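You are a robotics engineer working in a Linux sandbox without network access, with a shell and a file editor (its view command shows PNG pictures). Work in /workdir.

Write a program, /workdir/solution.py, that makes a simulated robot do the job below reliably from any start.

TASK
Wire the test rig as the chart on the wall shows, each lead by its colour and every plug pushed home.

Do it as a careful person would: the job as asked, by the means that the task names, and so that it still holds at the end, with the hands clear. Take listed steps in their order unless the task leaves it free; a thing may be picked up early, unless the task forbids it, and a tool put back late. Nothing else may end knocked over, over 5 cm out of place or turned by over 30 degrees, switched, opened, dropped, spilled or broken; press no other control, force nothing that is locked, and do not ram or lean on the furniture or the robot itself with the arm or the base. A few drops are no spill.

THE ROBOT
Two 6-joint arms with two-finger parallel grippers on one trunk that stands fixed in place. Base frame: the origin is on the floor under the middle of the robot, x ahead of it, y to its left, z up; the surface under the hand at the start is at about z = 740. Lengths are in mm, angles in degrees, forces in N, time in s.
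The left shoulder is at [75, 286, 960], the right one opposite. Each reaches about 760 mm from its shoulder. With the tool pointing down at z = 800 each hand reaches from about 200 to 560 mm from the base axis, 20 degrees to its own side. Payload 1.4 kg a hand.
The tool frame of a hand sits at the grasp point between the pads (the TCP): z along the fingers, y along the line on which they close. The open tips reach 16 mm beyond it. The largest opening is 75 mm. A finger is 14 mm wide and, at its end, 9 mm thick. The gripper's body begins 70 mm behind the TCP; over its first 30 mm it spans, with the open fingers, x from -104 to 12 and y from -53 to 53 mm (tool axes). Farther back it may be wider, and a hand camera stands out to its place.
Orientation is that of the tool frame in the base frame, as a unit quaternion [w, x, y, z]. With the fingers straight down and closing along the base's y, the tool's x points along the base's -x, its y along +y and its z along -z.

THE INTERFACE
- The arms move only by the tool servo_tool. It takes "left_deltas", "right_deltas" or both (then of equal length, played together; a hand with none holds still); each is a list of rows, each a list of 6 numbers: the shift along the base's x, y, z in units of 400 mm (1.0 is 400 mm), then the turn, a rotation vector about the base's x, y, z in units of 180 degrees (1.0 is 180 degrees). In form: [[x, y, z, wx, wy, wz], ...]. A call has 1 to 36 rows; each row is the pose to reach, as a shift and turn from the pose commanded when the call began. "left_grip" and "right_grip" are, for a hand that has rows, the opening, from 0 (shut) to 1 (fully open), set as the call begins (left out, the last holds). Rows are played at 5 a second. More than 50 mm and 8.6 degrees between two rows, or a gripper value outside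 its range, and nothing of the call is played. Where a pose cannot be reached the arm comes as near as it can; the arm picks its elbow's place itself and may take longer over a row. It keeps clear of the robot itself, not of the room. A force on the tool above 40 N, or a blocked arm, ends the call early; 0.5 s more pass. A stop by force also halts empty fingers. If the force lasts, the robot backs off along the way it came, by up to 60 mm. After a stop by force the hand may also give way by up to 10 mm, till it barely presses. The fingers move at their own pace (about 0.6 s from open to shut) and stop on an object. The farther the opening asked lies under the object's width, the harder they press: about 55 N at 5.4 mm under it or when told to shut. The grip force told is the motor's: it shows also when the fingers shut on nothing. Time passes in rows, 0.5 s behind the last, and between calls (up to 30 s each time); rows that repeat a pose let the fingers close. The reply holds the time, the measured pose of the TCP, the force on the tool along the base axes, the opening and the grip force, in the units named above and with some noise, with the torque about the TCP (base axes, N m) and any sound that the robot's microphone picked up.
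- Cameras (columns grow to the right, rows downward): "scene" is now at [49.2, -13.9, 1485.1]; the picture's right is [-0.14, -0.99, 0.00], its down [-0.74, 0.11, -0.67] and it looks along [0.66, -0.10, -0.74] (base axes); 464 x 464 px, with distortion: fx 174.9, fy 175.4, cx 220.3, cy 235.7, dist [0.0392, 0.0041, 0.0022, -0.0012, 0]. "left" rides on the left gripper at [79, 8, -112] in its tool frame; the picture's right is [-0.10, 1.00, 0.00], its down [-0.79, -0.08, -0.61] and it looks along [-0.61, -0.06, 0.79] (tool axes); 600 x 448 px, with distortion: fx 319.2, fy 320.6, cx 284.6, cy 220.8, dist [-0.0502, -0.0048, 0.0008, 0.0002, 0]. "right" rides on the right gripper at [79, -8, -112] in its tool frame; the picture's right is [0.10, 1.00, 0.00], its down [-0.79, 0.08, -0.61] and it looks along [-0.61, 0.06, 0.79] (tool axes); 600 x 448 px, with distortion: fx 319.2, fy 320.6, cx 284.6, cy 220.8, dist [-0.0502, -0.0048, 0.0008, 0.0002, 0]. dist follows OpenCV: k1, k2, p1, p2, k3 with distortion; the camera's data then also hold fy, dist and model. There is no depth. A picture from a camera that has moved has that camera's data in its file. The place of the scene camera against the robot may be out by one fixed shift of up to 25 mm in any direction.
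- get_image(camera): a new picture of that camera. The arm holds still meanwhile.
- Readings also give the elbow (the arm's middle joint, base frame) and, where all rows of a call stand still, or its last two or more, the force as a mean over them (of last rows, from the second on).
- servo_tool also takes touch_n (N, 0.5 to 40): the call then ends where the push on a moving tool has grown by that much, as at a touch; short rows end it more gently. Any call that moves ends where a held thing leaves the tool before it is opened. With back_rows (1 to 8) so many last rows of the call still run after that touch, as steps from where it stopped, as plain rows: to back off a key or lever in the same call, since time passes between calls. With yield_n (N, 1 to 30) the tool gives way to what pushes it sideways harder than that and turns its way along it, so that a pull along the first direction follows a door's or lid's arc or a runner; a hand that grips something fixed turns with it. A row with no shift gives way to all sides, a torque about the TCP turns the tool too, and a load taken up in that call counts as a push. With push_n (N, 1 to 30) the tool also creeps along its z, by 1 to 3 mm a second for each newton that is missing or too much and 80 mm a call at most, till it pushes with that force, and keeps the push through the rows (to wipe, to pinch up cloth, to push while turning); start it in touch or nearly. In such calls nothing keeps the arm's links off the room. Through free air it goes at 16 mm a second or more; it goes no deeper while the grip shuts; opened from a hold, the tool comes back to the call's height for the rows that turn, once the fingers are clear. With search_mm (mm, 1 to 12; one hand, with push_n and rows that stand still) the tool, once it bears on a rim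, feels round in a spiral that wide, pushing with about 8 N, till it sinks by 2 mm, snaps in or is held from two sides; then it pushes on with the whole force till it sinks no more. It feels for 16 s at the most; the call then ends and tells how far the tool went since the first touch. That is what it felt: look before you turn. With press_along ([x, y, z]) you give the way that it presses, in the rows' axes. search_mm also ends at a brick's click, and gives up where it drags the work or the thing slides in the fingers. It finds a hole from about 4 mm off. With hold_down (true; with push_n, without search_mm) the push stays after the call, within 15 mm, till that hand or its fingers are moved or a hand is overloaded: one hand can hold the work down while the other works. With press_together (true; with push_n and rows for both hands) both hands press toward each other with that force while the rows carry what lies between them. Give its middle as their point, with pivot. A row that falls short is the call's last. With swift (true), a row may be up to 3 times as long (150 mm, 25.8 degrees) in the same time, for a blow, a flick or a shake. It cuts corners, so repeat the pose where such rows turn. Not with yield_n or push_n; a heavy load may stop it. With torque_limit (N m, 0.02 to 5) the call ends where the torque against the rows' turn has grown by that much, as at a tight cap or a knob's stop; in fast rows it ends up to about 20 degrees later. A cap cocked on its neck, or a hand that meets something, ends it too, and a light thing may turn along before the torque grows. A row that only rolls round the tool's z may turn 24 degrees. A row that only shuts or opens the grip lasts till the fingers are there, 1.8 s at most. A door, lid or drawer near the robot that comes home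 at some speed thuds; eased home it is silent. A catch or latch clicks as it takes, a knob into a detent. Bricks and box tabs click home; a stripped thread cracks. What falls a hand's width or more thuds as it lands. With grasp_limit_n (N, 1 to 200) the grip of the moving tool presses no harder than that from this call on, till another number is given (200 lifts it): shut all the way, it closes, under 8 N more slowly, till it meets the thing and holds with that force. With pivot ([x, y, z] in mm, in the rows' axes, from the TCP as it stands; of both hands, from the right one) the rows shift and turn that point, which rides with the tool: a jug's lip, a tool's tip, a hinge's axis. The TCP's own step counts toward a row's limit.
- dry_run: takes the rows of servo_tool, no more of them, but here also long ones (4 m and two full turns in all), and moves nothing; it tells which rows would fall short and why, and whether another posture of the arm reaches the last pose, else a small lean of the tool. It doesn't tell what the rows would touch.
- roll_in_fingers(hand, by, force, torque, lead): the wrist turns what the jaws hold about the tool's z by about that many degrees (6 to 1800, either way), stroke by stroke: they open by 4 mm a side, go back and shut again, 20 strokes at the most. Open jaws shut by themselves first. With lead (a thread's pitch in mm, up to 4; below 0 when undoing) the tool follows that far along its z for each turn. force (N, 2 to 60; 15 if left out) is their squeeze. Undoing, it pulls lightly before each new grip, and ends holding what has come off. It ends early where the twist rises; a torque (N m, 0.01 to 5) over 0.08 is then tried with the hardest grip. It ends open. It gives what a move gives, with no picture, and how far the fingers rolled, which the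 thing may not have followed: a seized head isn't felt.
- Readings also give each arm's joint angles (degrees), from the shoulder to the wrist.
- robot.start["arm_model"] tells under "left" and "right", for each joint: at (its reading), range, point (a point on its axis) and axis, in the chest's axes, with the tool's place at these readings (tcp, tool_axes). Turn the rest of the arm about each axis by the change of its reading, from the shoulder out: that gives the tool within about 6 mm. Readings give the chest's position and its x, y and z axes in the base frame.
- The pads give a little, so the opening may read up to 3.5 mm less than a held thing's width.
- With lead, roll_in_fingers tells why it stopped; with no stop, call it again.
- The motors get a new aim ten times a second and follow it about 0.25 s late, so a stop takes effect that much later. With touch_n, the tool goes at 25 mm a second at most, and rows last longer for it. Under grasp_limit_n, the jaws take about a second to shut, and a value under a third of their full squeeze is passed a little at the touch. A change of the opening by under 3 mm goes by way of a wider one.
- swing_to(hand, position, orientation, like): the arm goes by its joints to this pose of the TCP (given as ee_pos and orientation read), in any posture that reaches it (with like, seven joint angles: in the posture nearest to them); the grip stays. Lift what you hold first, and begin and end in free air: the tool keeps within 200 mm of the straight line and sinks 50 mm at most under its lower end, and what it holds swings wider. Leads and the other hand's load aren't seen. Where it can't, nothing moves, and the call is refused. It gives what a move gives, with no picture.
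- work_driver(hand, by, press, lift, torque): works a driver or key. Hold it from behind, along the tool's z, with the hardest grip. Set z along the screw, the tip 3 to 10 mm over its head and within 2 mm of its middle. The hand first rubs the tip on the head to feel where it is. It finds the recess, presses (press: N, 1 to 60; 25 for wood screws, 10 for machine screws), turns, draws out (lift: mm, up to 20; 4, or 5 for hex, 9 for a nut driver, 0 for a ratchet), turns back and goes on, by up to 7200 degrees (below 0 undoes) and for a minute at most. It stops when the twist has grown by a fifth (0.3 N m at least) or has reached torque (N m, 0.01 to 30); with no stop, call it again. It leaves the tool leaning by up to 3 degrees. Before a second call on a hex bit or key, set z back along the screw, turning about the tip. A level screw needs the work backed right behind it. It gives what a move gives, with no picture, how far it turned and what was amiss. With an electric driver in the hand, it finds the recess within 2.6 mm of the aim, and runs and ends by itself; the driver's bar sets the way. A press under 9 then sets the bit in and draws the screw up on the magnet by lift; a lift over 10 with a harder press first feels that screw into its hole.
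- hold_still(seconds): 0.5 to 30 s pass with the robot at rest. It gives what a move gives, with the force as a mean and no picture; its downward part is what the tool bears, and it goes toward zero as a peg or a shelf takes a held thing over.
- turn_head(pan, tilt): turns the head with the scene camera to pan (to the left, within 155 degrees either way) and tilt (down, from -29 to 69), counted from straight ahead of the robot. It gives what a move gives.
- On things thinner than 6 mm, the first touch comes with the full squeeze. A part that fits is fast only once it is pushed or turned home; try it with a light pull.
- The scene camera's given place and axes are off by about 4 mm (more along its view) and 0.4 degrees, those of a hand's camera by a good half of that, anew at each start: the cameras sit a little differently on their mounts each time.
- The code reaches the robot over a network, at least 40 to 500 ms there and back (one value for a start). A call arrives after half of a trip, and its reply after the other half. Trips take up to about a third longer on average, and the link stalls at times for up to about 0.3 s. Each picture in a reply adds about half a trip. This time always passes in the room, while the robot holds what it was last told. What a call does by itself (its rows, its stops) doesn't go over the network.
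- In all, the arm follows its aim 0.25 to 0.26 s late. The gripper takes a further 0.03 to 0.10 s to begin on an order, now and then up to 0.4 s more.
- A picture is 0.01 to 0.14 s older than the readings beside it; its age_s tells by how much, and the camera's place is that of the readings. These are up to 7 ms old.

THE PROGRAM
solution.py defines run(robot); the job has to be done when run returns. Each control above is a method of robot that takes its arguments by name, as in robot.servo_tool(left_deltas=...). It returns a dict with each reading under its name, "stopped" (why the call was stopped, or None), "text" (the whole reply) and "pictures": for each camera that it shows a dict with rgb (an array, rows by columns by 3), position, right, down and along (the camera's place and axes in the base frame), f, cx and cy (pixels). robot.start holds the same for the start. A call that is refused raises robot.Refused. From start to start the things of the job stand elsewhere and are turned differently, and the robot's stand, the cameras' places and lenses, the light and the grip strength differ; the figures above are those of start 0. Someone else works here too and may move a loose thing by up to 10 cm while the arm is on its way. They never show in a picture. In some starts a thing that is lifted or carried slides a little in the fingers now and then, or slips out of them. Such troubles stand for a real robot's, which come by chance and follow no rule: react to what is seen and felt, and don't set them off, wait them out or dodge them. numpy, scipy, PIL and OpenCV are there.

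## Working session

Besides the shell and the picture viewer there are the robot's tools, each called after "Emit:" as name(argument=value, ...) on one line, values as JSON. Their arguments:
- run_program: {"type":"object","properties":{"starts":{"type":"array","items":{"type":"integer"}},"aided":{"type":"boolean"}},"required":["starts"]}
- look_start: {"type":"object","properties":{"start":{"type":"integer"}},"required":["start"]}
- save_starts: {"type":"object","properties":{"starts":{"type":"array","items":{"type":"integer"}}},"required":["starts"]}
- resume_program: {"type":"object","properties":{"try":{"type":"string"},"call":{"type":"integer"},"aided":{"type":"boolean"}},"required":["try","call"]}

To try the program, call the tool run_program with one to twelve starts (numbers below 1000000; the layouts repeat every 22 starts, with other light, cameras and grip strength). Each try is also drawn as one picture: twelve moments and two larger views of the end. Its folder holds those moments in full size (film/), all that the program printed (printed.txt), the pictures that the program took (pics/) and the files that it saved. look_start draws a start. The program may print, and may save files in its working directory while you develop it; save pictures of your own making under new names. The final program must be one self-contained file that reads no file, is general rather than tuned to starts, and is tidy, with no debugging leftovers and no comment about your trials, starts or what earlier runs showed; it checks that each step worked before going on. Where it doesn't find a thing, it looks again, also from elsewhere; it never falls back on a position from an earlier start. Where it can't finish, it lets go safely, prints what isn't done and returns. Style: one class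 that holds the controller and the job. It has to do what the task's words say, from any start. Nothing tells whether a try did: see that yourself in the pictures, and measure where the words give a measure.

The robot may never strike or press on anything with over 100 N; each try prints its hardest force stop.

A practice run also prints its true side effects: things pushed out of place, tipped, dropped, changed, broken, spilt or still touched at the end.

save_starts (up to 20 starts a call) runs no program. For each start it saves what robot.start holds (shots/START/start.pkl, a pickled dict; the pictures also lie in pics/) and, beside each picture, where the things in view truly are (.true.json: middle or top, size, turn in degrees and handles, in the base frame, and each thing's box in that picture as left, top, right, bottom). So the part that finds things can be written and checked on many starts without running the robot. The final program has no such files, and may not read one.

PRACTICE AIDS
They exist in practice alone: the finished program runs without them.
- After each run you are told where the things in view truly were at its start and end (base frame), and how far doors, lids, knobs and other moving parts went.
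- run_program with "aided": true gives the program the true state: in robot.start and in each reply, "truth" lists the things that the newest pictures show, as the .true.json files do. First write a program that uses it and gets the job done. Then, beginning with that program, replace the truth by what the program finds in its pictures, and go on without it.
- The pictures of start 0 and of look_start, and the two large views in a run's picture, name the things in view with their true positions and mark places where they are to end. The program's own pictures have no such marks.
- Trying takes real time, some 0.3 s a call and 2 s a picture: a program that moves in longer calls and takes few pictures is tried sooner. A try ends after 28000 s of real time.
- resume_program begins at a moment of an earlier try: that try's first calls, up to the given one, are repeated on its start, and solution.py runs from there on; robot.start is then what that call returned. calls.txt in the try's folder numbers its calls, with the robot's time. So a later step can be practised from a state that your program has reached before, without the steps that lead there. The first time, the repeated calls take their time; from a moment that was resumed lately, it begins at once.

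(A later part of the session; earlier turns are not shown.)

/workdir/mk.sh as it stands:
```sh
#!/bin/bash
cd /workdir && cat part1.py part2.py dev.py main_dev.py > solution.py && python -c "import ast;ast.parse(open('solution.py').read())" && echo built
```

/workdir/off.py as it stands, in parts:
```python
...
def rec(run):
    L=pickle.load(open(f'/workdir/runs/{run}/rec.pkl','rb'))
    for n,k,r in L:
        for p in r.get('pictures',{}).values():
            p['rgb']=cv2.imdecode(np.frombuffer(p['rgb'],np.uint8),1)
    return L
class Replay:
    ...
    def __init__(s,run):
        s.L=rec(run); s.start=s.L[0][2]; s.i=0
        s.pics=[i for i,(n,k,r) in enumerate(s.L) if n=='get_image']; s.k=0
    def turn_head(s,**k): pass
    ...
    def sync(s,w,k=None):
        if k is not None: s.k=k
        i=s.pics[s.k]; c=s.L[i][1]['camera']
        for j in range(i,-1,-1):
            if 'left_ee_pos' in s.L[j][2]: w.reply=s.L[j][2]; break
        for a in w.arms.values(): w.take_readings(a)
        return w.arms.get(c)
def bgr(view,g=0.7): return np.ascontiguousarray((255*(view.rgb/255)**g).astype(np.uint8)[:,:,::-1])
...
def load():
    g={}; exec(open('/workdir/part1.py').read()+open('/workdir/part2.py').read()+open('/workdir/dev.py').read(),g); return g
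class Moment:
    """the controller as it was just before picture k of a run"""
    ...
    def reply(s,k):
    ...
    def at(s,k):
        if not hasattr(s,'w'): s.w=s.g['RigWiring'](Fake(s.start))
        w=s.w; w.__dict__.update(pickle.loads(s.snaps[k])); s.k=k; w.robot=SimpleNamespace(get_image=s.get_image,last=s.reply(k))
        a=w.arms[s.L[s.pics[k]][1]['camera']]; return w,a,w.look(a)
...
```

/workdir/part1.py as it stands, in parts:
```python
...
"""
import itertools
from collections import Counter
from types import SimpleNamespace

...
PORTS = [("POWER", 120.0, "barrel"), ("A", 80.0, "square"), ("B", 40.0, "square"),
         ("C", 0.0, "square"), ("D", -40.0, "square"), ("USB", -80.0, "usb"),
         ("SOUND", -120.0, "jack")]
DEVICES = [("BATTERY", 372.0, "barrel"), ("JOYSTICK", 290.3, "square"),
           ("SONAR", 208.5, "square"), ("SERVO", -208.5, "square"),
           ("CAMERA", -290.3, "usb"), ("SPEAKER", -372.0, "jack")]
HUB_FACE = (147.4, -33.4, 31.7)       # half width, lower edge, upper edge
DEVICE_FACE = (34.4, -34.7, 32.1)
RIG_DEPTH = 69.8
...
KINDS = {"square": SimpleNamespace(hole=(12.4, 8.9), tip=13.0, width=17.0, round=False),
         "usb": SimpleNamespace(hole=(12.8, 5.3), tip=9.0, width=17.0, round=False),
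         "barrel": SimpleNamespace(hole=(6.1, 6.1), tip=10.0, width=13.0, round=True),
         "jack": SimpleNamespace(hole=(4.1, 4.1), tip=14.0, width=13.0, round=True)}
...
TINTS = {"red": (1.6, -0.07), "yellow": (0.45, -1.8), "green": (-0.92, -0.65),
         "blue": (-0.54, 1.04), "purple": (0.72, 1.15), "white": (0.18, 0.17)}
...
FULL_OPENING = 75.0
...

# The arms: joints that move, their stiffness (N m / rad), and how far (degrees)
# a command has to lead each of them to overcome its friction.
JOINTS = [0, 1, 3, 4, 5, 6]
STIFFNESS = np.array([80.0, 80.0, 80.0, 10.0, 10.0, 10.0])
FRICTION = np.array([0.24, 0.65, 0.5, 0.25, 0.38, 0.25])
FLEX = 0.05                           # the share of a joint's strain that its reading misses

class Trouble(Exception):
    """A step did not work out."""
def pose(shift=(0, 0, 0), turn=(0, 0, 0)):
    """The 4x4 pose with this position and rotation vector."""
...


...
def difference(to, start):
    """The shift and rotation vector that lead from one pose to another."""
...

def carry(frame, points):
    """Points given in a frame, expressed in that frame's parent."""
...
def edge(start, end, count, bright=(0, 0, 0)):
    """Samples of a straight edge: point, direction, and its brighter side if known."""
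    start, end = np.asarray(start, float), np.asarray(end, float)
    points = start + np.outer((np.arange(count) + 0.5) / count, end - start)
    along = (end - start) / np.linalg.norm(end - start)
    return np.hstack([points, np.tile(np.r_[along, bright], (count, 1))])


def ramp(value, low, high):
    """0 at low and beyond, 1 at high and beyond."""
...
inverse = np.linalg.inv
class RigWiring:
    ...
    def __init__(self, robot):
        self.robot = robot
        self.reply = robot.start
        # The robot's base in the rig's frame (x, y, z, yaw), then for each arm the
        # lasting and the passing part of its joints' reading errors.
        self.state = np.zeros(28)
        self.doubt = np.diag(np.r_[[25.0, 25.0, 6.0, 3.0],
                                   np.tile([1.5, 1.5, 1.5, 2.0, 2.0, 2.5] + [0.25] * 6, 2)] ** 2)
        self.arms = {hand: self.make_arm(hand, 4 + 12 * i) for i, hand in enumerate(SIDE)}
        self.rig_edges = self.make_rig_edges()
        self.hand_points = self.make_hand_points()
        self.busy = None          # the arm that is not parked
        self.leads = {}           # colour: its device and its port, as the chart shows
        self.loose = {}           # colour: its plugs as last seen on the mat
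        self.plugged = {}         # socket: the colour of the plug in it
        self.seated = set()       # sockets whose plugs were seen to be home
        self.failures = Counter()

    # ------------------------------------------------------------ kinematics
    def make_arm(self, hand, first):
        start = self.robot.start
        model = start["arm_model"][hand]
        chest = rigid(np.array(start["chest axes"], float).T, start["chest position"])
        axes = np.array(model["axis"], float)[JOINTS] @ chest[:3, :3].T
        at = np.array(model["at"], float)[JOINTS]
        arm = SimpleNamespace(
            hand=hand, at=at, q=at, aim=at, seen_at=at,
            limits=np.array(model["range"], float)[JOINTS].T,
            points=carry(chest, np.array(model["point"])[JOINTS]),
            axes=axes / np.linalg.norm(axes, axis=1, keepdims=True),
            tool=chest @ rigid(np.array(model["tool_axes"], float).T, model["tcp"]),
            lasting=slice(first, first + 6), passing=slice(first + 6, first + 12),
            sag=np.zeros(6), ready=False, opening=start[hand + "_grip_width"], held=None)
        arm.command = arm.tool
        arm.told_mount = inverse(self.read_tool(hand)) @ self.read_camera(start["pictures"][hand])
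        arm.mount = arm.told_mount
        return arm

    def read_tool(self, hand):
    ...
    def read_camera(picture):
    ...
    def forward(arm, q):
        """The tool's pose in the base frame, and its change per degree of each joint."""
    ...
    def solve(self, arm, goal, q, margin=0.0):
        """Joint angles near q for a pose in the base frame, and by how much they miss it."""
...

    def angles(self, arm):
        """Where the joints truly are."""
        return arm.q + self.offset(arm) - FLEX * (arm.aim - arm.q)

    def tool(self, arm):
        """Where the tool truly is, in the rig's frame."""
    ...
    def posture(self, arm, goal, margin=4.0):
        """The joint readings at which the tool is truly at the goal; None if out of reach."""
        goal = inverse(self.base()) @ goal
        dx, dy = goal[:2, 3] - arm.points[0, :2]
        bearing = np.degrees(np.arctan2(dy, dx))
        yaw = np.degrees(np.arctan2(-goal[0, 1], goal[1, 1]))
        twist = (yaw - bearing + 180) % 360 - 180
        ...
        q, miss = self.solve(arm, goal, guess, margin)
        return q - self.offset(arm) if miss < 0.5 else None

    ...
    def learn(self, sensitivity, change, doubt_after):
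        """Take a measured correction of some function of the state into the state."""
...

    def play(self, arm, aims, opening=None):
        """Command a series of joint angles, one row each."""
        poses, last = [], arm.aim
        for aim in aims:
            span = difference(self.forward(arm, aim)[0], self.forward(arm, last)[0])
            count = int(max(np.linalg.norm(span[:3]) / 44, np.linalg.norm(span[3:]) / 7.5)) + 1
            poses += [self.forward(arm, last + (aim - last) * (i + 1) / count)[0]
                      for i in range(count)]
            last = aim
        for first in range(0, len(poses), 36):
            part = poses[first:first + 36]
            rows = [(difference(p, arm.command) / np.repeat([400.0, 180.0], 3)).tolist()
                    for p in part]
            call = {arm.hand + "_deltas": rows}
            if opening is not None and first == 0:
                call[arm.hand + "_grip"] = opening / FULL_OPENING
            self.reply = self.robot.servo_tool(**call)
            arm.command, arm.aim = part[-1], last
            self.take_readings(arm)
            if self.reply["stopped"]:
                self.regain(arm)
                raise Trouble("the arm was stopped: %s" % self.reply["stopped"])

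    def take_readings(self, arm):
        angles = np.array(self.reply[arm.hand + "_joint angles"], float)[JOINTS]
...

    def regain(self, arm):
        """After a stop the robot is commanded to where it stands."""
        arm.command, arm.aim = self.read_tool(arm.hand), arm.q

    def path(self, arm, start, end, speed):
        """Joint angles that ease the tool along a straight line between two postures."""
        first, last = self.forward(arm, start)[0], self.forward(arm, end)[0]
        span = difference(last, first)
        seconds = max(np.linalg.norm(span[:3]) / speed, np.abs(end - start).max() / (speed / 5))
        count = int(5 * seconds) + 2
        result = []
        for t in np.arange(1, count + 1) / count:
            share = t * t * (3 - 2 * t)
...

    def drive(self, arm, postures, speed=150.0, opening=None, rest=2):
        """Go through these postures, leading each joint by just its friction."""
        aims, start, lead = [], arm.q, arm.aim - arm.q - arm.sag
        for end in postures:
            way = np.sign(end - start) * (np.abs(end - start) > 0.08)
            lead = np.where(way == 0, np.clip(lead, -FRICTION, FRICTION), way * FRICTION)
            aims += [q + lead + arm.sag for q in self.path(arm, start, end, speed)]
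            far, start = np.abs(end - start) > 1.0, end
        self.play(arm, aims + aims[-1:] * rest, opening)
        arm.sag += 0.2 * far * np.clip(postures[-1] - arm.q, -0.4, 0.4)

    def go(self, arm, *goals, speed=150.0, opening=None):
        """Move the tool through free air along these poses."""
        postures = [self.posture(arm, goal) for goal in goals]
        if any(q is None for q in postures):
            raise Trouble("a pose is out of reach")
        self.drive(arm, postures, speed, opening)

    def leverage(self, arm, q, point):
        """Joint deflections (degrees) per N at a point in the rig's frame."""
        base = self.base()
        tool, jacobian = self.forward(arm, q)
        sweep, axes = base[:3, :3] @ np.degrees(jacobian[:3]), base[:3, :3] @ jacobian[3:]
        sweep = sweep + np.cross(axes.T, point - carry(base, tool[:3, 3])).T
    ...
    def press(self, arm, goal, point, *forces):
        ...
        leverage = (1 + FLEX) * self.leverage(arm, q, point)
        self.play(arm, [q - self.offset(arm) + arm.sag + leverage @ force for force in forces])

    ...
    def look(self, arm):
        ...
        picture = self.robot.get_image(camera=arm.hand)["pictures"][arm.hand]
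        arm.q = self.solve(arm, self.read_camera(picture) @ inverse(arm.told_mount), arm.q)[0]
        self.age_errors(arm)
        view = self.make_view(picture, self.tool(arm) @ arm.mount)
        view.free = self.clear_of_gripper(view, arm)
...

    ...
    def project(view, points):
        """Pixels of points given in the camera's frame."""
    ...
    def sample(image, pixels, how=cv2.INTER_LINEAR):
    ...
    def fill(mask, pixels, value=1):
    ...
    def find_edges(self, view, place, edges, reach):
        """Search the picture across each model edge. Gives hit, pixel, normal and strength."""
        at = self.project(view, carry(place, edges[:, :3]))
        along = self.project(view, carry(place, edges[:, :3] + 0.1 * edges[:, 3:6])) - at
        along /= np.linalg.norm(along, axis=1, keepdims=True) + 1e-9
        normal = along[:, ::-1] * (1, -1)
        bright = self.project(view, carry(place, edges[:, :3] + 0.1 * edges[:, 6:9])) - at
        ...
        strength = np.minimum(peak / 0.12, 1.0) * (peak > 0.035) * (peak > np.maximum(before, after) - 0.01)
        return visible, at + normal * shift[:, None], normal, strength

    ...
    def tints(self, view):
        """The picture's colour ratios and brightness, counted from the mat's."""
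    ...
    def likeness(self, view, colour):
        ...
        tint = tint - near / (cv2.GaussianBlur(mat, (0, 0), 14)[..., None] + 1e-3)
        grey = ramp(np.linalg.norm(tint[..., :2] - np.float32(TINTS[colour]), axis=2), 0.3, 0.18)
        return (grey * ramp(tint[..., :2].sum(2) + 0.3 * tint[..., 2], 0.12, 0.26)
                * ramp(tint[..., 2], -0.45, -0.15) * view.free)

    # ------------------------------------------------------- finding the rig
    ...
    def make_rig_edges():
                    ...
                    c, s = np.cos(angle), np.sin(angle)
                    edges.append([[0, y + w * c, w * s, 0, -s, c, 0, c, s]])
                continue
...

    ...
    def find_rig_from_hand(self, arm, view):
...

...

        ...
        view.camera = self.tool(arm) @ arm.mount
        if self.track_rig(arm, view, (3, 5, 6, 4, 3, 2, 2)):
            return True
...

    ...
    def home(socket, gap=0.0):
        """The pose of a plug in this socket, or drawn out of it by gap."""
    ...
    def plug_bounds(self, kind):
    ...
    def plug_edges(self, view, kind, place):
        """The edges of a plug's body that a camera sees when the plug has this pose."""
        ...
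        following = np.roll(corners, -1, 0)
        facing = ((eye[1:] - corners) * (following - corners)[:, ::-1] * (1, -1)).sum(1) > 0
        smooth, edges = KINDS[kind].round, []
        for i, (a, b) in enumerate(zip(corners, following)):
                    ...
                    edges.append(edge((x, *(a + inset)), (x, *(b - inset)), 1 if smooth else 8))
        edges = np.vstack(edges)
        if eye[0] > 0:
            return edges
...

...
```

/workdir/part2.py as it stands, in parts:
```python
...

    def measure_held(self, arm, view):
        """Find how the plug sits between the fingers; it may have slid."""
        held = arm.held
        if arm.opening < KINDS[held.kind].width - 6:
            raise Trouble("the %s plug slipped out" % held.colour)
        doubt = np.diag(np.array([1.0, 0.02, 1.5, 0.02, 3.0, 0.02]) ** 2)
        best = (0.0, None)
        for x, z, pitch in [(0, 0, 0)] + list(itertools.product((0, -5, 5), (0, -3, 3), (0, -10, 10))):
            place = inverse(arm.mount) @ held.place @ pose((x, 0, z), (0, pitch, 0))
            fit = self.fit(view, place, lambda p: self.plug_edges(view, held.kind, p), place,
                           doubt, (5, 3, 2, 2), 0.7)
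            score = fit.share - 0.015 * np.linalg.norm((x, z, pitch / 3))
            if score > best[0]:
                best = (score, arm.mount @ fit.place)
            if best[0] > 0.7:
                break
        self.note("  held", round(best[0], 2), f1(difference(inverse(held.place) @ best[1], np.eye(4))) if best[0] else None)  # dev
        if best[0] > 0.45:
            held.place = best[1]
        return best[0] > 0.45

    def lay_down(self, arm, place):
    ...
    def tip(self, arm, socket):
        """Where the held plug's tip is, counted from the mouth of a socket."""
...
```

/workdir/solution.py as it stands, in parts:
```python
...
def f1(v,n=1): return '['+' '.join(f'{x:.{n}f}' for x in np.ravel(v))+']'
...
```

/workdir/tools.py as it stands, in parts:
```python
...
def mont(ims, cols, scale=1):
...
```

View /workdir/tmp/a.png

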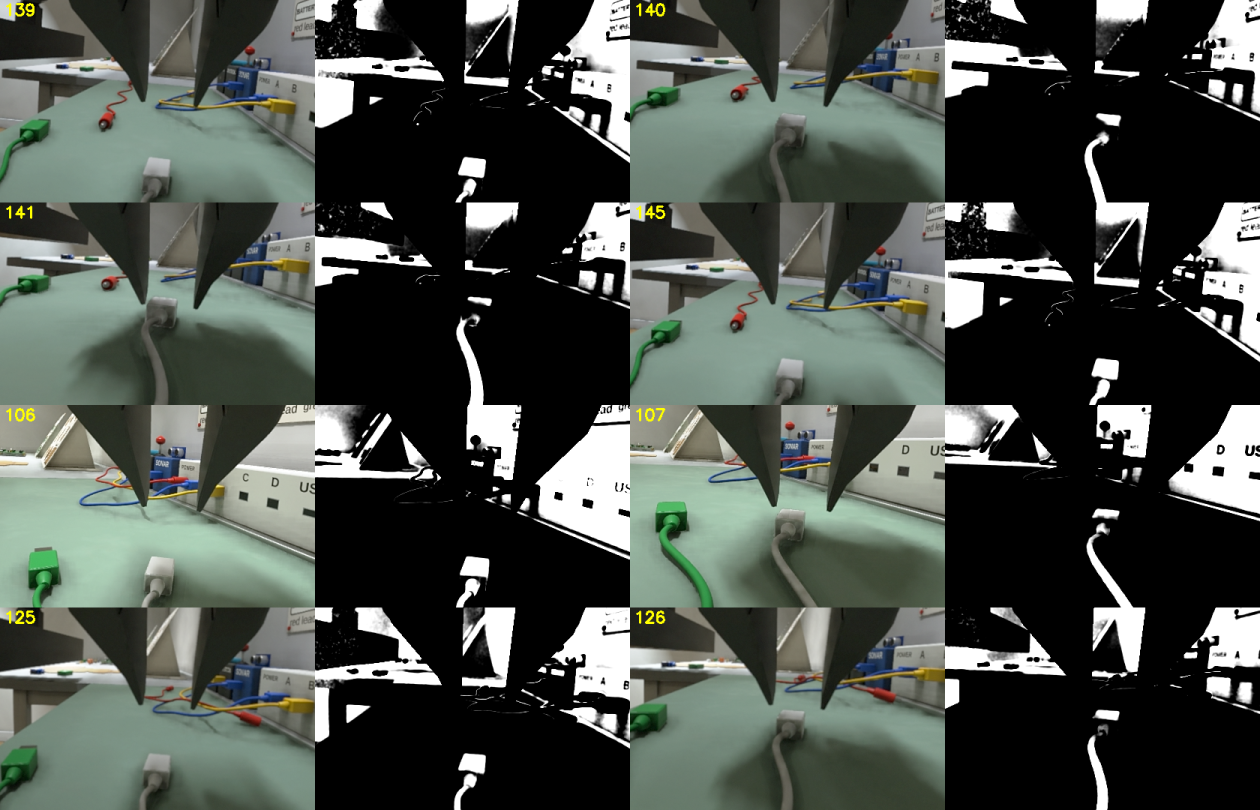

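```bash
cd /workdir && cat > t22.py <<'E'
from off import *
from tools import mont
g=load(); globals().update(g); ims=[]
def white(self,view):
    tint = cv2.GaussianBlur(self.tints(view), (0, 0), 0.8)
    mat = ((np.linalg.norm(tint[..., :2], axis=2) < 0.15) & (tint[..., :2].sum(2) < 0.14)) * view.free
    mat = mat.astype(np.float32)
    near = cv2.GaussianBlur(tint * mat[..., None], (0, 0), 14)
    return tint - near / (cv2.GaussianBlur(mat, (0, 0), 14)[..., None] + 1e-3)
for run,ks in [('020_start0',[139,141]),('020_start1',[106,107,84]),('020_start4',[126])]:
  M=Moment(run,g)
  for k in ks:
    w,a,v=M.at(k); t=white(w,v)
    y0=250 if k in(139,106,84) else 190
    c=lambda x: cv2.resize(np.ascontiguousarray(x[::-1,::-1][y0+20:y0+150,245:385]),None,fx=1.5,fy=1.5,interpolation=cv2.INTER_NEAREST)
    ims.append([c(bgr(v)),c(np.clip(128+t[...,:2].sum(2)*400,0,255).astype(np.uint8)),c(np.clip(128+t[...,2]*150,0,255).astype(np.uint8))])
cv2.imwrite('tmp/a.png',mont([i[j] for j in range(3) for i in ims],6))
E
python t22.py
```

```text
(no output)
```

View /workdir/tmp/a.png

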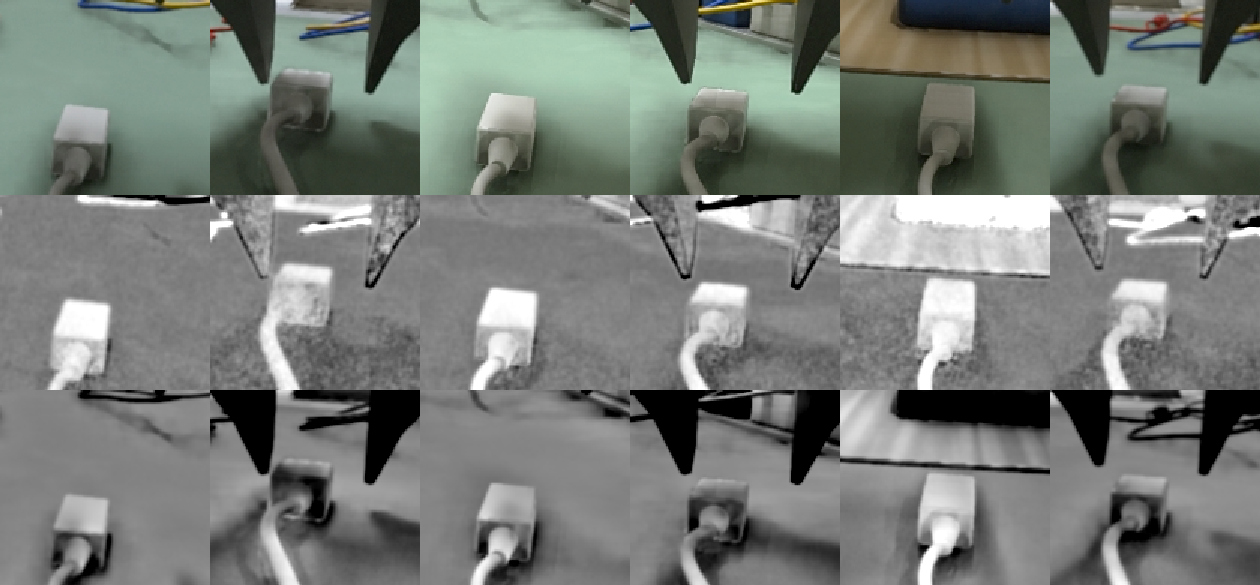

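```bash
cd /workdir && awk -F'/' '$1+0>=127 && $1+0<=205' runs/020_start4/printed.txt | grep -v 'rig \|before' | sed 's/  */ /g' | cut -c1-120 | head -50; cat > t3.py <<'E'
from off import *
from tools import mont
L=pickle.load(open(f'/workdir/runs/{sys.argv[1]}/rec.pkl','rb')); P=[(k['camera'],r) for n,k,r in L if n=='get_image']; ims=[]
for j in eval(sys.argv[2]):
    c,r=P[j]; i=cv2.imdecode(np.frombuffer(r['pictures'][c]['rgb'],np.uint8),1)[:,:,::-1]
    i=np.ascontiguousarray((255*((i if c=='scene' else i[::-1,::-1])[:448]/255)**.7).astype(np.uint8)); cv2.putText(i,str(j),(5,30),0,1,(0,255,255),2); ims.append(i)
cv2.imwrite('tmp/a.png',mont(ims,3 if len(ims)>4 else 2,0.7 if len(ims)>4 else 1))
E
python t3.py 020_start4 "[45,47,48,49,50,51,52,67,68]"
```

```text
 127/ 43 gap B [(-0.3, 0.74), (-0.1, 0.74), (0.2, 0.65), (6.5, 0.4), (9.9, 0.45)] cover 0.96 T[496 -110 782] -90.0 90
 127/ 43 ===== red BATTERY clock 241.4 real 341
 129/ 44 seen red [-240 392] [('[-240 391]', 100, 1.16)]
 129/ 44 turning red
 131/ 45 with left hold [0 0 0] to [-120 342] 40
 133/ 46 hover [-242.1 392.3 -37.4] 100 1.11 0.83
 135/ 47 at 14 [-242.0 393.1 -36.7] 100 0.83 miss [1.2 -0.0 13.2]
 137/ 48 at 0 [-242.0 393.2 -36.9] 100 0.87 miss [0.1 1.3 2.5]
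 138/ 48 width 11.6 60.3
 143/ 49 seen red [-120 342] [('[-199 95]', -81, 0.98), ('[-114 330]', -165, 0.69)]
 145/ 50 seen red [-100 330] [('[-200 96]', -81, 0.99), ('[-109 315]', 22, 0.76)]
 145/ 50 taking red left [0 -45 0]
 149/ 51 ===== red BATTERY clock 286.7 real 401
 151/ 52 seen red [-109 315] [('[-195 97]', -75, 1.1), ('[-161 428]', 57, 1.01)]
 151/ 52 taking red left [0 -45 0]
 153/ 53 hover [-158.9 431.9 -38.6] 57 1.07 0.91
 155/ 54 at 14 [-158.4 432.7 -36.7] 57 0.85 miss [-1.8 1.2 10.2]
 157/ 55 at 0 [-158.3 433.0 -36.3] 57 0.94 miss [-1.0 1.3 1.2]
 158/ 55 width 11.2 59.8
 160/ 56 held 0.84 [-0.6 0.0 -2.6 -0.0 11.2 -0.0]
 168/ 57 ===== red POWER clock 327.4 real 470
 170/ 58 seen red [-195 97] [('[-194 103]', -84, 1.18), ('[-96 382]', 12, 1.05)]
 170/ 58 taking red left [0 -45 0]
 172/ 59 hover [-195.1 94.6 -37.5] -83 1.03 0.89
 174/ 60 at 14 [-196.7 95.2 -34.4] -83 0.88 miss [-2.3 -1.3 7.3]
 176/ 61 at 0 [-196.5 95.0 -34.3] -84 0.82 miss [-0.5 -1.6 1.1]
 177/ 61 width 11.5 60.3
 179/ 62 held 0.77 [4.6 -0.0 -2.7 0.0 13.0 0.0]
 181/ 63 held 0.86 [0.2 -0.0 0.2 0.0 0.0 0.0]
 182/ 63 touch [2.5 -2.3 2.1] T[477 -34 787] -94.0 110
 183/ 63 push [3.0 1.2 -1.0] [9.2 9.2 5.0] T[484 -24 789] -92.0 111
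 184/ 63 push [3.0 -3.4 -3.5] [5.4 -15.4 -1.8] T[482 -44 783] -96.0 109
 185/ 63 push [3.0 3.5 -2.6] [8.7 27.4 -7.3] T[484 -7 778] -90.0 110
 186/ 63 push [3.0 -3.5 1.0] [10.5 -16.5 7.4] T[486 -47 792] -95.0 111
 187/ 63 push [3.0 3.5 -2.6] [10.5 21.4 -7.1] T[485 -12 779] -91.0 109
 188/ 63 push [10.0 3.5 0.0] [10.5 23.5 -7.4] T[486 -12 779] -91.0 109
 189/ 63 push [22.0 0.0 0.0] [8.1 7.1 -5.1] T[485 -23 780] -92.0 110
 193/ 64 gap POWER [(-0.6, 0.04), (1.7, 0.0), (5.6, 0.22), (6.9, 0.2), (10.9, 0.2)] cover 0.0 T[476 -43 749] -109.0 76
 195/ 65 gap POWER [(0.0, 0.0), (2.0, 0.0), (6.4, 0.15), (7.0, 0.12), (10.6, 0.07)] cover 0.01 T[476 -43 749] -109.0 76
 197/ 66 gap POWER [(-0.3, 0.0), (2.5, 0.02), (6.3, 0.09), (7.3, 0.19), (8.6, 0.11)] cover 0.0 T[476 -43 749] -109.0 76
 199/ 66 ===== red POWER clock 386.2 real 569
 201/ 67 seen red [-96 382] [('[-98 380]', 63, 1.05), ('[-27 102]', -25, 1.02)]
 201/ 67 turning red
 205/ 68 ===== purple SPEAKER clock 398.0 real 584
```

View /workdir/tmp/a.png

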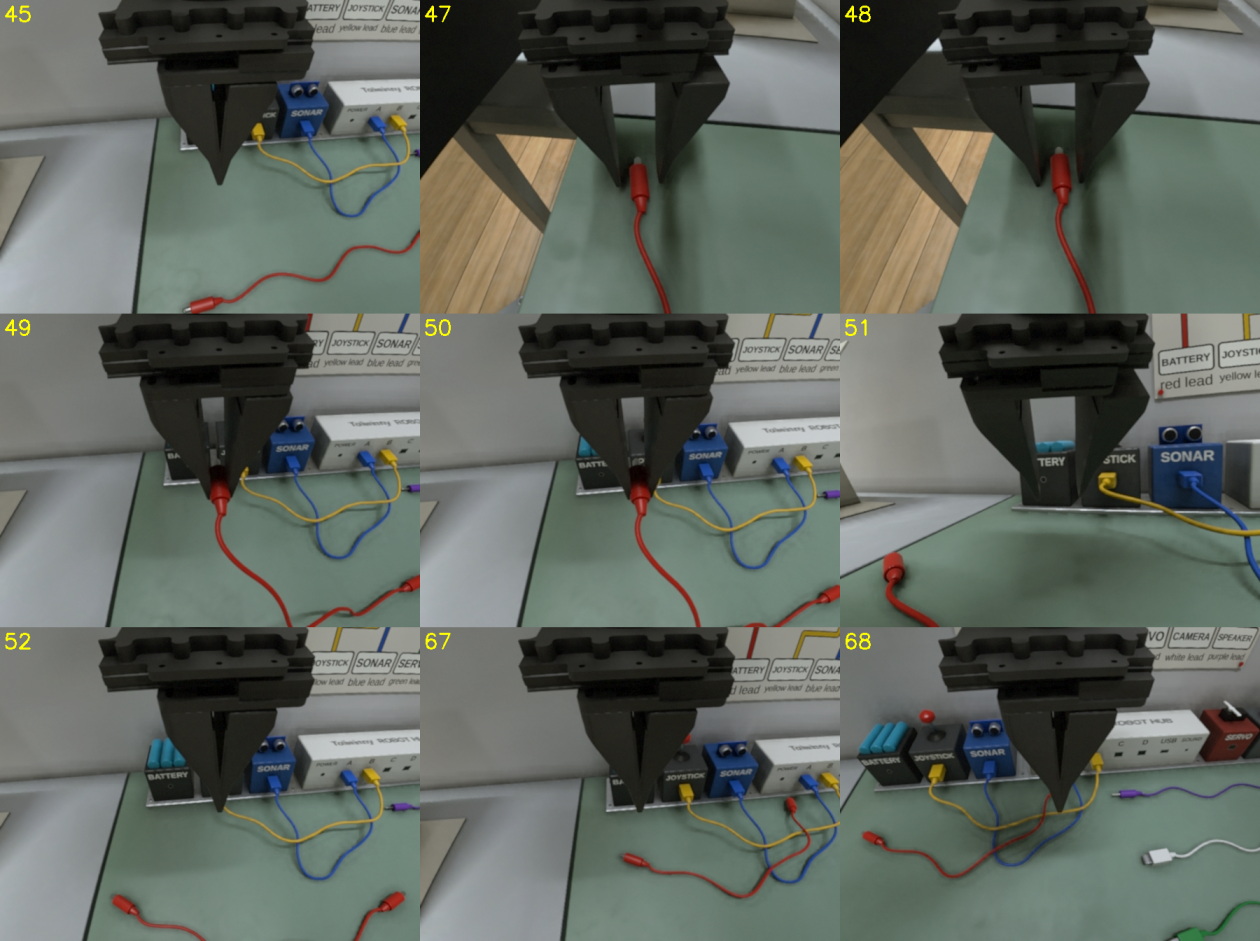

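```bash
cd /workdir && mkdir -p old && cp part1.py old/part1_020.py && cp part2.py old/part2_020.py && cat > ed.py <<'E'
def sub(path,*pairs):
    s=open(path).read()
    for a,b in zip(pairs[::2],pairs[1::2]):
        assert s.count(a)==1,(s.count(a),a)
        s=s.replace(a,b)
    open(path,'w').write(s)
def method(path,name,new):
    """replace a whole method (with its decorator) by new text; new='' deletes it"""
    import re
    s=open(path).read()
    m=re.search(r'(    @staticmethod\n)?    def %s\(.*?(?=\n    @staticmethod|\n    def |\n    # ---|\Z)'%name,s,re.S)
    assert m,name
    s=s[:m.start()]+(new.strip('\n')+'\n' if new else '')+s[m.end()+(0 if new else 1):]
    open(path,'w').write(s)
E
python - <<'E'
from ed import *
P='part1.py'
sub(P,'''# The arms: joints that move, their stiffness (N m / rad), and how far (degrees)
# a command has to lead each of them to overcome its friction.''','''# The arms: the joints that move and their stiffness (N m / rad). Then, in degrees: how far
# a command has to lead each to overcome its friction, half its play, and how far it droops
# unread for each metre of the lever on which the hand's weight acts.''',
'''FLEX = 0.05 ''','''PLAY = np.array([0.15, 0.01, 0.01, 0.04, 0.05, 0.04])
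DROOP = np.array([0.0, 1.2, 0.0, 3.0, 10.0, 1.0])
HAND_MIDDLE = np.array([-10.0, 0.0, -100.0])
FLEX = 0.05 ''',
'''hand=hand, at=at, q=at, aim=at, seen_at=at,''','''hand=hand, at=at, q=at, link=at, aim=at, seen_at=at,''',
'''    """Samples of a straight edge: point, direction, and its brighter side if known."""
    start, end = np.asarray(start, float), np.asarray(end, float)
    points = start + np.outer((np.arange(count) + 0.5) / count, end - start)
    along = (end - start) / np.linalg.norm(end - start)
    return np.hstack([points, np.tile(np.r_[along, bright], (count, 1))])''',
'''    """Samples of a straight edge: point, step to the next, and the brighter side if known."""
    step = (np.asarray(end, float) - start) / count
    points = start + np.outer(np.arange(count) + 0.5, step)
    return np.hstack([points, np.tile(np.r_[step, bright], (count, 1))])''',
'''        return q - self.offset(arm) if miss < 0.5 else None''','''        return q - self.offset(arm, q) if miss < 0.5 else None''',
'''        arm.q = self.solve(arm, self.read_camera(picture) @ inverse(arm.told_mount), arm.q)[0]
''','''        self.follow_motors(arm, self.read_camera(picture) @ inverse(arm.told_mount), arm.q)
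''',
'''        along /= np.linalg.norm(along, axis=1, keepdims=True) + 1e-9
''','''        length = 10 * np.linalg.norm(along, axis=1) + 1e-9
        along *= 10 / length[:, None]
''',
'''Gives hit, pixel, normal and strength."""''','''

        Gives for each sample the length in view that it stands for, and the
        pixel, normal and strength of what was found.
        """''',
'''        return visible, at + normal''','''        return length * visible, at + normal''',
'''edges.append([[0, y + w * c, w * s, 0, -s, c, 0, c, s]])''','''edges.append([[0, y + w * c, w * s, 0, -s * w / 2, c * w / 2, 0, c, s]])''',
)
s=open(P).read().replace('each model edge. \n','each model edge.\n'); open(P,'w').write(s)
method(P,'offset','''
    def offset(self, arm, q):
        """How far the joints truly are from their readings in this posture."""
        tool, jacobian = self.forward(arm, q)
        lever = np.degrees(jacobian[2]) + np.cross(jacobian[3:].T, tool[:3, :3] @ HAND_MIDDLE)[:, 2]
        return self.state[arm.lasting] + self.state[arm.passing] - DROOP * lever / 1000
''')
method(P,'angles','''
    def angles(self, arm):
        """Where the joints truly are."""
        return arm.link + self.offset(arm, arm.q) - FLEX * (arm.aim - arm.q)
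''')
method(P,'play','''
    def play(self, arm, aims, opening=None):
        """Command a series of joint angles, one row each."""
        poses, last = [], arm.aim
        for aim in aims:
            span = difference(self.forward(arm, aim)[0], self.forward(arm, last)[0])
            count = int(max(np.linalg.norm(span[:3]) / 44, np.linalg.norm(span[3:]) / 7.5)) + 1
            poses += [self.forward(arm, last + (aim - last) * (i + 1) / count)[0]
                      for i in range(count)]
            last = aim
        for first in range(0, len(poses), 36):
            part = poses[first:first + 36]
            rows = [(difference(p, arm.command) / np.repeat([400.0, 180.0], 3)).tolist()
                    for p in part]
            call = {arm.hand + "_deltas": rows}
            if opening is not None and first == 0:
                call[arm.hand + "_grip"] = opening / FULL_OPENING
            self.take_reply(arm, self.robot.servo_tool(**call))
            arm.command, arm.aim = part[-1], last
            stopped = self.reply["stopped"] or ("out of reach" in self.reply["text"] and "out of reach")
            if stopped:
                self.regain(arm)
                raise Trouble("the arm was stopped: %s" % stopped)
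''')
method(P,'take_readings','''
    def take_reply(self, arm, reply):
        self.reply = reply
        self.sounds += re.findall(r"snap|pop", str(reply.get("heard", "")))
        arm.opening = reply[arm.hand + "_grip_width"]
        angles = np.array(reply[arm.hand + "_joint angles"], float)[JOINTS]
        self.follow_motors(arm, self.read_tool(arm.hand), angles)

    def follow_motors(self, arm, tool, near):
        """Take the joint angles from a reading of the tool. The links trail them by the play."""
        arm.q = self.solve(arm, tool, near)[0]
        arm.link = np.clip(arm.link, arm.q - PLAY, arm.q + PLAY)
''')
method(P,'regain','''
    def regain(self, arm):
        """After a stop the commanded pose is not known, so command the arm to where it stands."""
        arm.command, arm.aim = self.read_tool(arm.hand), arm.q
        x, y, z, w = Rotation.from_matrix(arm.command[:3, :3]).as_quat().tolist()
        try:
            self.take_reply(arm, self.robot.swing_to(
                hand=arm.hand, position=arm.command[:3, 3].tolist(), orientation=[w, x, y, z],
                like=list(self.reply[arm.hand + "_joint angles"])))
        except self.robot.Refused as refusal:
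            print("The arm's command could not be reset:", refusal)
''')
method(P,'drive','''
    def drive(self, arm, postures, speed=150.0, opening=None, rest=2):
        """Go through these postures, leading each joint by just its friction and play."""
        aims, start, lead, slack = [], arm.link, arm.aim - arm.link - arm.sag, FRICTION + PLAY
        for end in postures:
            way = np.sign(end - start) * (np.abs(end - start) > 0.08)
            lead = np.where(way == 0, np.clip(lead, -slack, slack), way * slack)
            aims += [q + lead + arm.sag for q in self.path(arm, start, end, speed)]
            far, arm.link, start = np.abs(end - start) > 1.0, start, end
        self.play(arm, aims + aims[-1:] * rest, opening)
        arm.sag += 0.2 * far * np.clip(postures[-1] - arm.link, -0.4, 0.4)
''')
sub(P,"[q - self.offset(arm) + arm.sag +","[q - self.offset(arm, q) + arm.sag +","import itertools\n","import itertools\nimport re\n",
"        self.failures = Counter()\n","        self.sounds = []          # plugs snapping home or popping out, as heard\n        self.failures = Counter()\n")
method(P,'fit','''
    def fit(self, view, place, outline, pivot, doubt, reaches, noise=1.0, start=np.zeros(6)):
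        """Fit a model's pose in the camera's frame to the edges in the picture.

        outline(pose) gives the model's edges. The pose may shift and turn about
        the frame pivot, as far as the covariance doubt allows. The result tells
        the length (pixels) of the edges that match, and their share of all.
        """
        prior, inner = inverse(doubt), inverse(pivot) @ place
        change, known, matched, total = start, prior, 0.0, 0.0
        place = pivot @ pose(change[:3], change[3:]) @ inner
        for reach in reaches:
            edges = outline(place)
            found = (edges[:, :3], *self.find_edges(view, place, edges, reach))
            points, length, pixels, normal, strength = (part[found[1] > 0] for part in found)
            length = np.minimum(length, 5.0)
            for _ in range(4):
                seen = carry(place, points)
                miss = ((pixels - self.project(view, seen)) * normal).sum(1)
                pull = np.c_[normal, -(normal * seen[:, :2]).sum(1) / seen[:, 2]]
                pull = pull * view.lens[0, 0] / seen[:, 2:] @ pivot[:3, :3]
                lever = carry(inverse(pivot), seen) - change[:3]
                jacobian = np.c_[pull, np.radians(np.cross(lever, pull))]
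                weight = strength * ramp(length, -1, 3) / (1 + (miss / (reach / 4)) ** 2) / noise ** 2
                known = prior + jacobian.T @ (jacobian * weight[:, None])
                change = change + np.linalg.solve(known, jacobian.T @ (weight * miss) - prior @ change)
                place = pivot @ pose(change[:3], change[3:]) @ inner
            matched, total = length[(np.abs(miss) < 0.9) & (strength > 0)].sum(), length.sum()
        return SimpleNamespace(place=place, change=change, doubt=inverse(known),
                               matched=matched, share=matched / max(total, 1.0))
''')
sub(P,'''        grey = ramp(np.linalg.norm(tint[..., :2] - np.float32(TINTS[colour]), axis=2), 0.3, 0.18)
''','''        grey = ramp(np.linalg.norm(tint[..., :2] - np.float32(TINTS[colour]), axis=2), 0.3, 0.18)
        if view.camera[2, 3] < 130:       # in the hand's shadow, brightness tells nothing
            return grey * ramp(tint[..., :2].sum(2), 0.08, 0.18) * view.free
''',
'''        facing = ((eye[1:] - corners) * (following - corners)[:, ::-1] * (1, -1)).sum(1) > 0
''','''        outward = (following - corners)[:, ::-1] * (1, -1)
        facing = ((eye[1:] - corners) * outward).sum(1) > 4 * np.linalg.norm(outward, axis=1)
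''',
'''        edges = np.vstack(edges)
        if eye[0] > 0:''','''        edges = np.vstack(edges or [np.zeros((0, 9))])
        if eye[0] > 0:''')
E
sed -i 's/w.take_readings(a)/w.take_reply(a,w.reply)/' off.py
python - <<'E'
import re
s=open('/workdir/off.py').read()
s=s.replace("w.__dict__.update(pickle.loads(s.snaps[k])); s.k=k;","w.__dict__.update(pickle.loads(s.snaps[k])); s.k=k; old(w);")
s+='''
def old(w):
    for a in w.arms.values():
        if not hasattr(a,'link'):
            a.link=a.q; st=w.state.copy(); w.state[a.lasting]-=w.offset(a,a.q)-st[a.lasting]-st[a.passing]
'''
open('/workdir/off.py','w').write(s)
E
python - <<'E'
from off import *
g=load(); globals().update(g); M=Moment('020_start1',g)
for k in (19,26,50,88):
    w,a,v=M.at(k); q=a.q; tip=carry(w.tool(a)@a.held.place,(26,0,0)); L=w.leverage(a,q,tip)
    S=(np.radians(L).T*STIFFNESS*1000); print(k,'lever mm/deg\n',np.radians(S),'\nC mm/N',(S@np.radians(L)).round(1).tolist())
E
```

```text
19 lever mm/deg
 [[-1.58 -3.04 -7.07 -3.56  0.56 -0.11]
 [-7.59  0.89  2.06  1.04  3.46 -0.49]
 [ 0.   -7.38 -5.48 -3.04  0.43 -0.08]] 
C mm/N [[6.8, -0.8, 6.1], [-0.8, 6.9, -1.3], [6.1, -1.3, 6.6]]
26 lever mm/deg
 [[-3.83 -2.58 -5.77 -3.13  1.25 -0.13]
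 [-7.62  1.81  4.04  2.19  3.18 -0.42]
 [ 0.   -8.09 -5.62 -2.62  0.95 -0.1 ]] 
C mm/N [[6.0, -0.9, 5.3], [-0.9, 8.1, -2.4], [5.3, -2.4, 6.5]]
50 lever mm/deg
 [[ 1.3  -3.1  -7.19 -3.77 -0.48 -0.06]
 [-7.63 -0.75 -1.74 -0.91  3.48 -0.5 ]
 [ 0.   -7.37 -5.49 -2.86 -0.4  -0.03]] 
C mm/N [[7.3, 0.8, 6.2], [0.8, 6.9, 1.0], [6.2, 1.0, 6.2]]
88 lever mm/deg
 [[-0.2  -3.14 -7.37 -3.74  0.1   0.02]
 [ 7.71 -0.08 -0.18 -0.09 -3.51  0.5 ]
 [ 0.   -7.36 -5.55 -3.06 -0.01  0.02]] 
C mm/N [[7.2, 0.0, 6.4], [0.0, 6.6, 0.2], [6.4, 0.2, 6.6]]
```

```bash
cd /workdir
python - <<'E'
from ed import *
P='part1.py'; Q='part2.py'
method(P,'drive','''
    def lead_along(self, arm, postures, speed):
        """Commands for going through these postures, leading each joint by its friction and play."""
        aims, start, lead, slack = [], arm.link, arm.aim - arm.link - arm.sag, FRICTION + PLAY
        for end in postures:
            way = np.sign(end - start) * (np.abs(end - start) > 0.08)
            lead = np.where(way == 0, np.clip(lead, -slack, slack), way * slack)
            aims += [q + lead + arm.sag for q in self.path(arm, start, end, speed)]
            start = end
        return aims
''')
method(P,'go','''
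    def go(self, arm, *goals, speed=150.0, opening=None):
        """Move the tool through free air along these poses."""
        postures = [self.posture(arm, goal) for goal in goals]
        if any(q is None for q in postures):
            raise Trouble("a pose is out of reach")
        aims = self.lead_along(arm, postures, speed)
        arm.link = ([arm.link] + postures)[-2]
        far = np.abs(postures[-1] - arm.link) > 1.0
        self.play(arm, aims + aims[-1:] * 2, opening)
        arm.sag += 0.2 * far * np.clip(postures[-1] - arm.link, -0.4, 0.4)
''')
method(P,'leverage','''
    def levers(self, arm, point):
        """How far (mm) a point of the tool moves in the rig's frame for a degree of each joint."""
        base = self.base()
        tool, jacobian = self.forward(arm, self.angles(arm))
        sweep, axes = base[:3, :3] @ jacobian[:3], base[:3, :3] @ jacobian[3:]
        return sweep + np.radians(np.cross(axes.T, point - carry(base, tool[:3, 3]))).T
''')
method(P,'press','''
    def press(self, arm, goal, point, speed, forces):
        """Move to a pose while pushing toward the rig at a point, by straining the soft joints.

        The push (N) goes from the first force to the second before the move,
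        holds during it, and then goes through the other forces, one row each.
        """
        q = self.solve(arm, inverse(self.base()) @ goal, self.angles(arm))[0]
        aims = self.lead_along(arm, [q - self.offset(arm, q)], speed)
        per_newton = (1 + FLEX) * np.degrees(np.degrees(self.levers(arm, point)[0]) / 1000 / STIFFNESS)
        rows = [(aims[0], force) for force in np.linspace(*forces[:2], 4)[1:]]
        rows += [(aim, forces[1]) for aim in aims] + [(aims[-1], force) for force in forces[2:]]
        self.play(arm, [aim + force * per_newton for aim, force in rows])
''')
method(P,'track_rig','''
    def track_rig(self, arm, view, reaches=(6, 4, 2, 2), socket=None):
        """Measure the rig in a hand's picture and correct the model of the arm by it.

        A socket that is in plain view anchors the fit.
        """
        clear = SimpleNamespace(**vars(view))
        clear.free = view.free.copy()
        plugs = [(self.home(taken), taken[2]) for taken in self.plugged]
        if arm.held:
            plugs.append((self.tool(arm) @ arm.held.place, arm.held.kind))
        for place, kind in plugs:
            self.fill(clear.free, self.pixels(view, carry(place, self.plug_bounds(kind))), 0)
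        edges = self.rig_edges[(self.rig_edges[:, 0] < 30) | (view.camera[2, 3] > 100)]
        start = np.zeros(6)
        if socket:
            start[1:3] = self.spot_hole(clear, socket)
            edges = np.vstack([edges] + [self.hole_edges(socket)] * 3)
        place, sensitivity = inverse(view.camera), self.sensitivity(arm)
        fit = self.fit(clear, place, lambda _: edges, place @ pose(self.tool(arm)[:3, 3]),
                       sensitivity @ self.doubt @ sensitivity.T, reaches, start=start)
        view.rig, view.start = fit, start  # dev
        if fit.matched < 100 or fit.share < 0.45:
            return False
        self.learn(sensitivity, -fit.change, fit.doubt)
        view.camera = self.tool(arm) @ arm.mount
        return True

    def spot_hole(self, view, socket):
        """How far (y, z) from its expected place the dark hole of a socket is seen."""
        edges = self.hole_edges(socket)
        shifts = np.array(list(itertools.product([0.0], *[np.arange(-5, 5.1, 0.25)] * 2)))
        sides = [self.pixels(view, shifts[:, None] + edges[:, :3] + out * edges[:, 6:]) for out in (-0.5, 0.4)]
        inside, outside = (self.sample(view.soft, side).mean(2) for side in sides)
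        free = self.sample(view.free, sides[0]) * self.sample(view.free, sides[1])
        score = (np.clip(outside - inside, -0.15, 0.15) * free).mean(1)
        return shifts[np.argmax(score - 0.0008 * (shifts ** 2).sum(1)), 1:]
''')
method(P,'make_rig_edges','''
    @staticmethod
    def hole_edges(socket):
        _, y, kind = socket
        w, h = np.array(KINDS[kind].hole) / 2
        if KINDS[kind].round:
            angles = np.radians(np.arange(0, 360, 30))
            return np.array([(0, y + w * c, w * s, 0, -s * w / 2, c * w / 2, 0, c, s)
                             for c, s in zip(np.cos(angles), np.sin(angles))])
        edges = []
        for sign in (1, -1):
            edges.append(edge((0, y - w + 1, sign * h), (0, y + w - 1, sign * h), 5, (0, 0, sign)))
            edges.append(edge((0, y + sign * w, 1 - h), (0, y + sign * w, h - 1), 4, (0, sign, 0)))
        return np.vstack(edges)

    def make_rig_edges(self):
        edges = [self.hole_edges(socket) for socket in PORTS + DEVICES]
        for y, (w, low, high) in [(0.0, HUB_FACE)] + [(y, DEVICE_FACE) for _, y, _ in DEVICES]:
            count = int(w / 4)
            edges.append(edge((0, y - w + 4, high), (0, y + w - 4, high), count, (0, 0, 1)))
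            edges.append(edge((0, y - w + 4, low), (0, y + w - 4, low), count, (0, 0, -1 if y else 1)))
            for sign in (1, -1):
                edges.append(edge((1, y + sign * w, low + 4), (1, y + sign * w, high - 4), 6))
        w, _, high = HUB_FACE
        edges.append(edge((RIG_DEPTH, 5 - w, high + 1), (RIG_DEPTH, w - 5, high + 1), 30, (-1, 0, 0)))
        return np.vstack(edges)
''')
method(Q,'measure_held','''
    def measure_held(self, arm, view):
        """Find how the plug sits between the fingers; it may have slid."""
        held = arm.held
        if arm.opening < KINDS[held.kind].width - 6:
            raise Trouble("the %s plug slipped out" % held.colour)
        doubt = np.diag(np.array([1.0, 0.02, 1.5, 0.02, 3.0, 0.02]) ** 2)
        fits = []
        for x, z, pitch in itertools.product((0, -5, 5), (0, -3, 3), (0, -8, 8, -16, 16)):
            place = inverse(arm.mount) @ held.place @ pose((x, 0, z), (0, pitch, 0))
            fit = self.fit(view, place, lambda p: self.plug_edges(view, held.kind, p), place,
                           doubt, (4, 3, 2), 0.7)
            fit.slide = difference(inverse(held.place) @ arm.mount @ fit.place, np.eye(4))
            fits.append(fit)
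        best = max(fits, key=lambda fit: fit.matched * (1 + fit.share)
                   * (1 - 0.025 * np.linalg.norm(fit.slide / np.repeat([1, 3], 3))))
        self.note("  held", round(best.share, 2), round(best.matched), f1(best.slide[[0, 2, 4]]))  # dev
        if best.share > 0.45:
            held.place = arm.mount @ best.place
        return best.share > 0.45
''')
E
cat > t23.py <<'E'
# held-plug measurement from the pose at the grasp, also with made-up slides
from off import *
import time
g=load(); globals().update(g); rng=np.random.default_rng(0)
for run in sys.argv[1:]:
    M=Moment(run,g); first=None; out=[]
    for k in sorted(M.snaps):
        d=pickle.loads(M.snaps[k]); h=d['arms'][M.L[M.pics[k]][1]['camera']].held
        if not h: first=None; n=0; continue
        if first is None: first=h.place
        n+=1
        if n>2: continue
        w,a,v=M.at(k); w.note=lambda *x:None; w.track_rig(a,v)
        T=[t for t in M.L[M.pics[k]-1][2]['truth'] if t['name']==h.colour+' plug']
        P=w.tool(a)@first; res=[]
        t=min(T,key=lambda t:np.linalg.norm(carry(w.base(),t['centre'])-P[:3,3])) if T else None
        for j in range(3):
            a.held.place=first@(pose((rng.uniform(-5,5),0,rng.uniform(-3,3)),(0,rng.uniform(-14,14),0)) if j else np.eye(4)); t0=time.time()
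            w.measure_held(a,v); P=w.tool(a)@a.held.place; tip=carry(P,(13+KINDS[h.kind].tip,0,0))
            res.append((np.degrees(np.arcsin(-P[2,0])),tip[0],tip[2]))
        res=np.array(res); out.append(f"{k}{h.colour[0]} {res[0,0]-(90-t['tilt'] if t else np.nan):.0f}|"+' '.join(f'{r[0]:.0f},{r[2]:.0f}' for r in res[1:]-res[0]))
    print(run,round(time.time()-t0,1),'  '.join(out))
E
python t23.py 020_start1 020_start0 020_start4
```

```text
020_start1 0.8 18b 1|-0,-0 -0,0  19b 1|-0,-0 -0,0  25b 7|-7,5 -7,5  26b 1|0,0 -0,-0  32y -0|0,1 -0,0  33y 2|-1,-2 -5,2  42y 1|7,-5 0,0  43y 1|-0,-0 7,-6  49r 1|10,-4 1,1  50r -0|11,-6 -6,1  66r 1|-0,-0 -1,-0  67r -1|-0,1 3,-1  73p nan|1,0 0,0  74p nan|0,0 0,1  80p nan|-0,-1 -0,-1  81p nan|-0,-1 -0,-0  87w 6|6,-4 -6,2  88w 10|-9,10 -1,-1  100w -1|1,1 1,1  101w 13|-1,0 -20,8  119g -0|0,0 -0,-0  120g 1|-1,-1 0,0  128g 10|-10,7 -10,7  129g 1|-0,0 -0,-0  135w 2|-1,-0 -0,-0  136w 0|1,1 -0,-0  148w 2|17,-11 -0,0  149w 1|0,0 1,1  162w 1|7,-5 7,-5  163w 1|0,0 0,0  168w 2|-1,-1 -0,-0  169w 1|0,0 14,-10  187w 2|-0,-0 -0,-0  188w 1|-0,0 0,1  196w 1|8,-5 6,-3  197w 2|0,1 8,-5  209w 0|27,-15 1,-2  210w 1|22,-10 -1,0
020_start0 0.8 18b 1|-0,-0 -0,0  19b 1|0,1 -0,-0  25b 1|7,-4 1,1  26b 1|0,0 0,0  32y 1|-0,-1 -11,8  33y 2|26,-15 1,-0  45y 1|0,0 0,-0  46y 0|-0,0 -1,0  66y 1|0,0 0,0  67y 7|-7,5 -7,5  107p nan|0,1 1,1  108p nan|-0,0 -1,-1  114p nan|1,-0 0,-1  115p nan|0,-1 -0,-1  156g 1|-0,-0 0,0  157g 1|-0,-0 -0,0  191y 1|-0,-0 0,-0  192y 1|10,-7 -0,0  224r 0|0,0 0,-0  225r 2|-1,0 -1,0  329g 1|0,0 0,0  330g 11|-11,9 -11,8
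020_start4 0.8 18b 8|-10,5 -20,1  19b -0|-0,-0 -1,-0  25b 0|1,0 -0,-0  26b 1|-0,0 -0,0  32y 1|-2,-3 10,-8  33y 16|-9,7 -9,9  41y 1|0,0 -0,0  42y 2|0,1 -0,0  56r -0|1,0 -0,-0  57r -0|-1,0 -1,1  62r 11|0,1 -0,1  63r 3|-0,0 -0,0  75p nan|-2,-0 -1,1  76p nan|0,0 1,0  82p nan|-0,-0 -0,0  83p nan|1,-1 1,-0  93p nan|0,-0 1,-0  94p nan|0,0 0,1  115w 0|0,-0 -0,-0  116w 0|-0,-0 -0,-0  144g -0|0,0 0,0  145g 0|17,-13 -1,-1  169r 0|1,-0 1,-0  170r 1|0,-0 -0,-1  234r 2|-1,0 -1,-0  235r 1|-0,-0 0,-0  249w 16|-16,10 -16,11  250w 0|6,-4 0,0  286w 11|-5,4 -11,7  287w 1|0,-0 -0,-0
```

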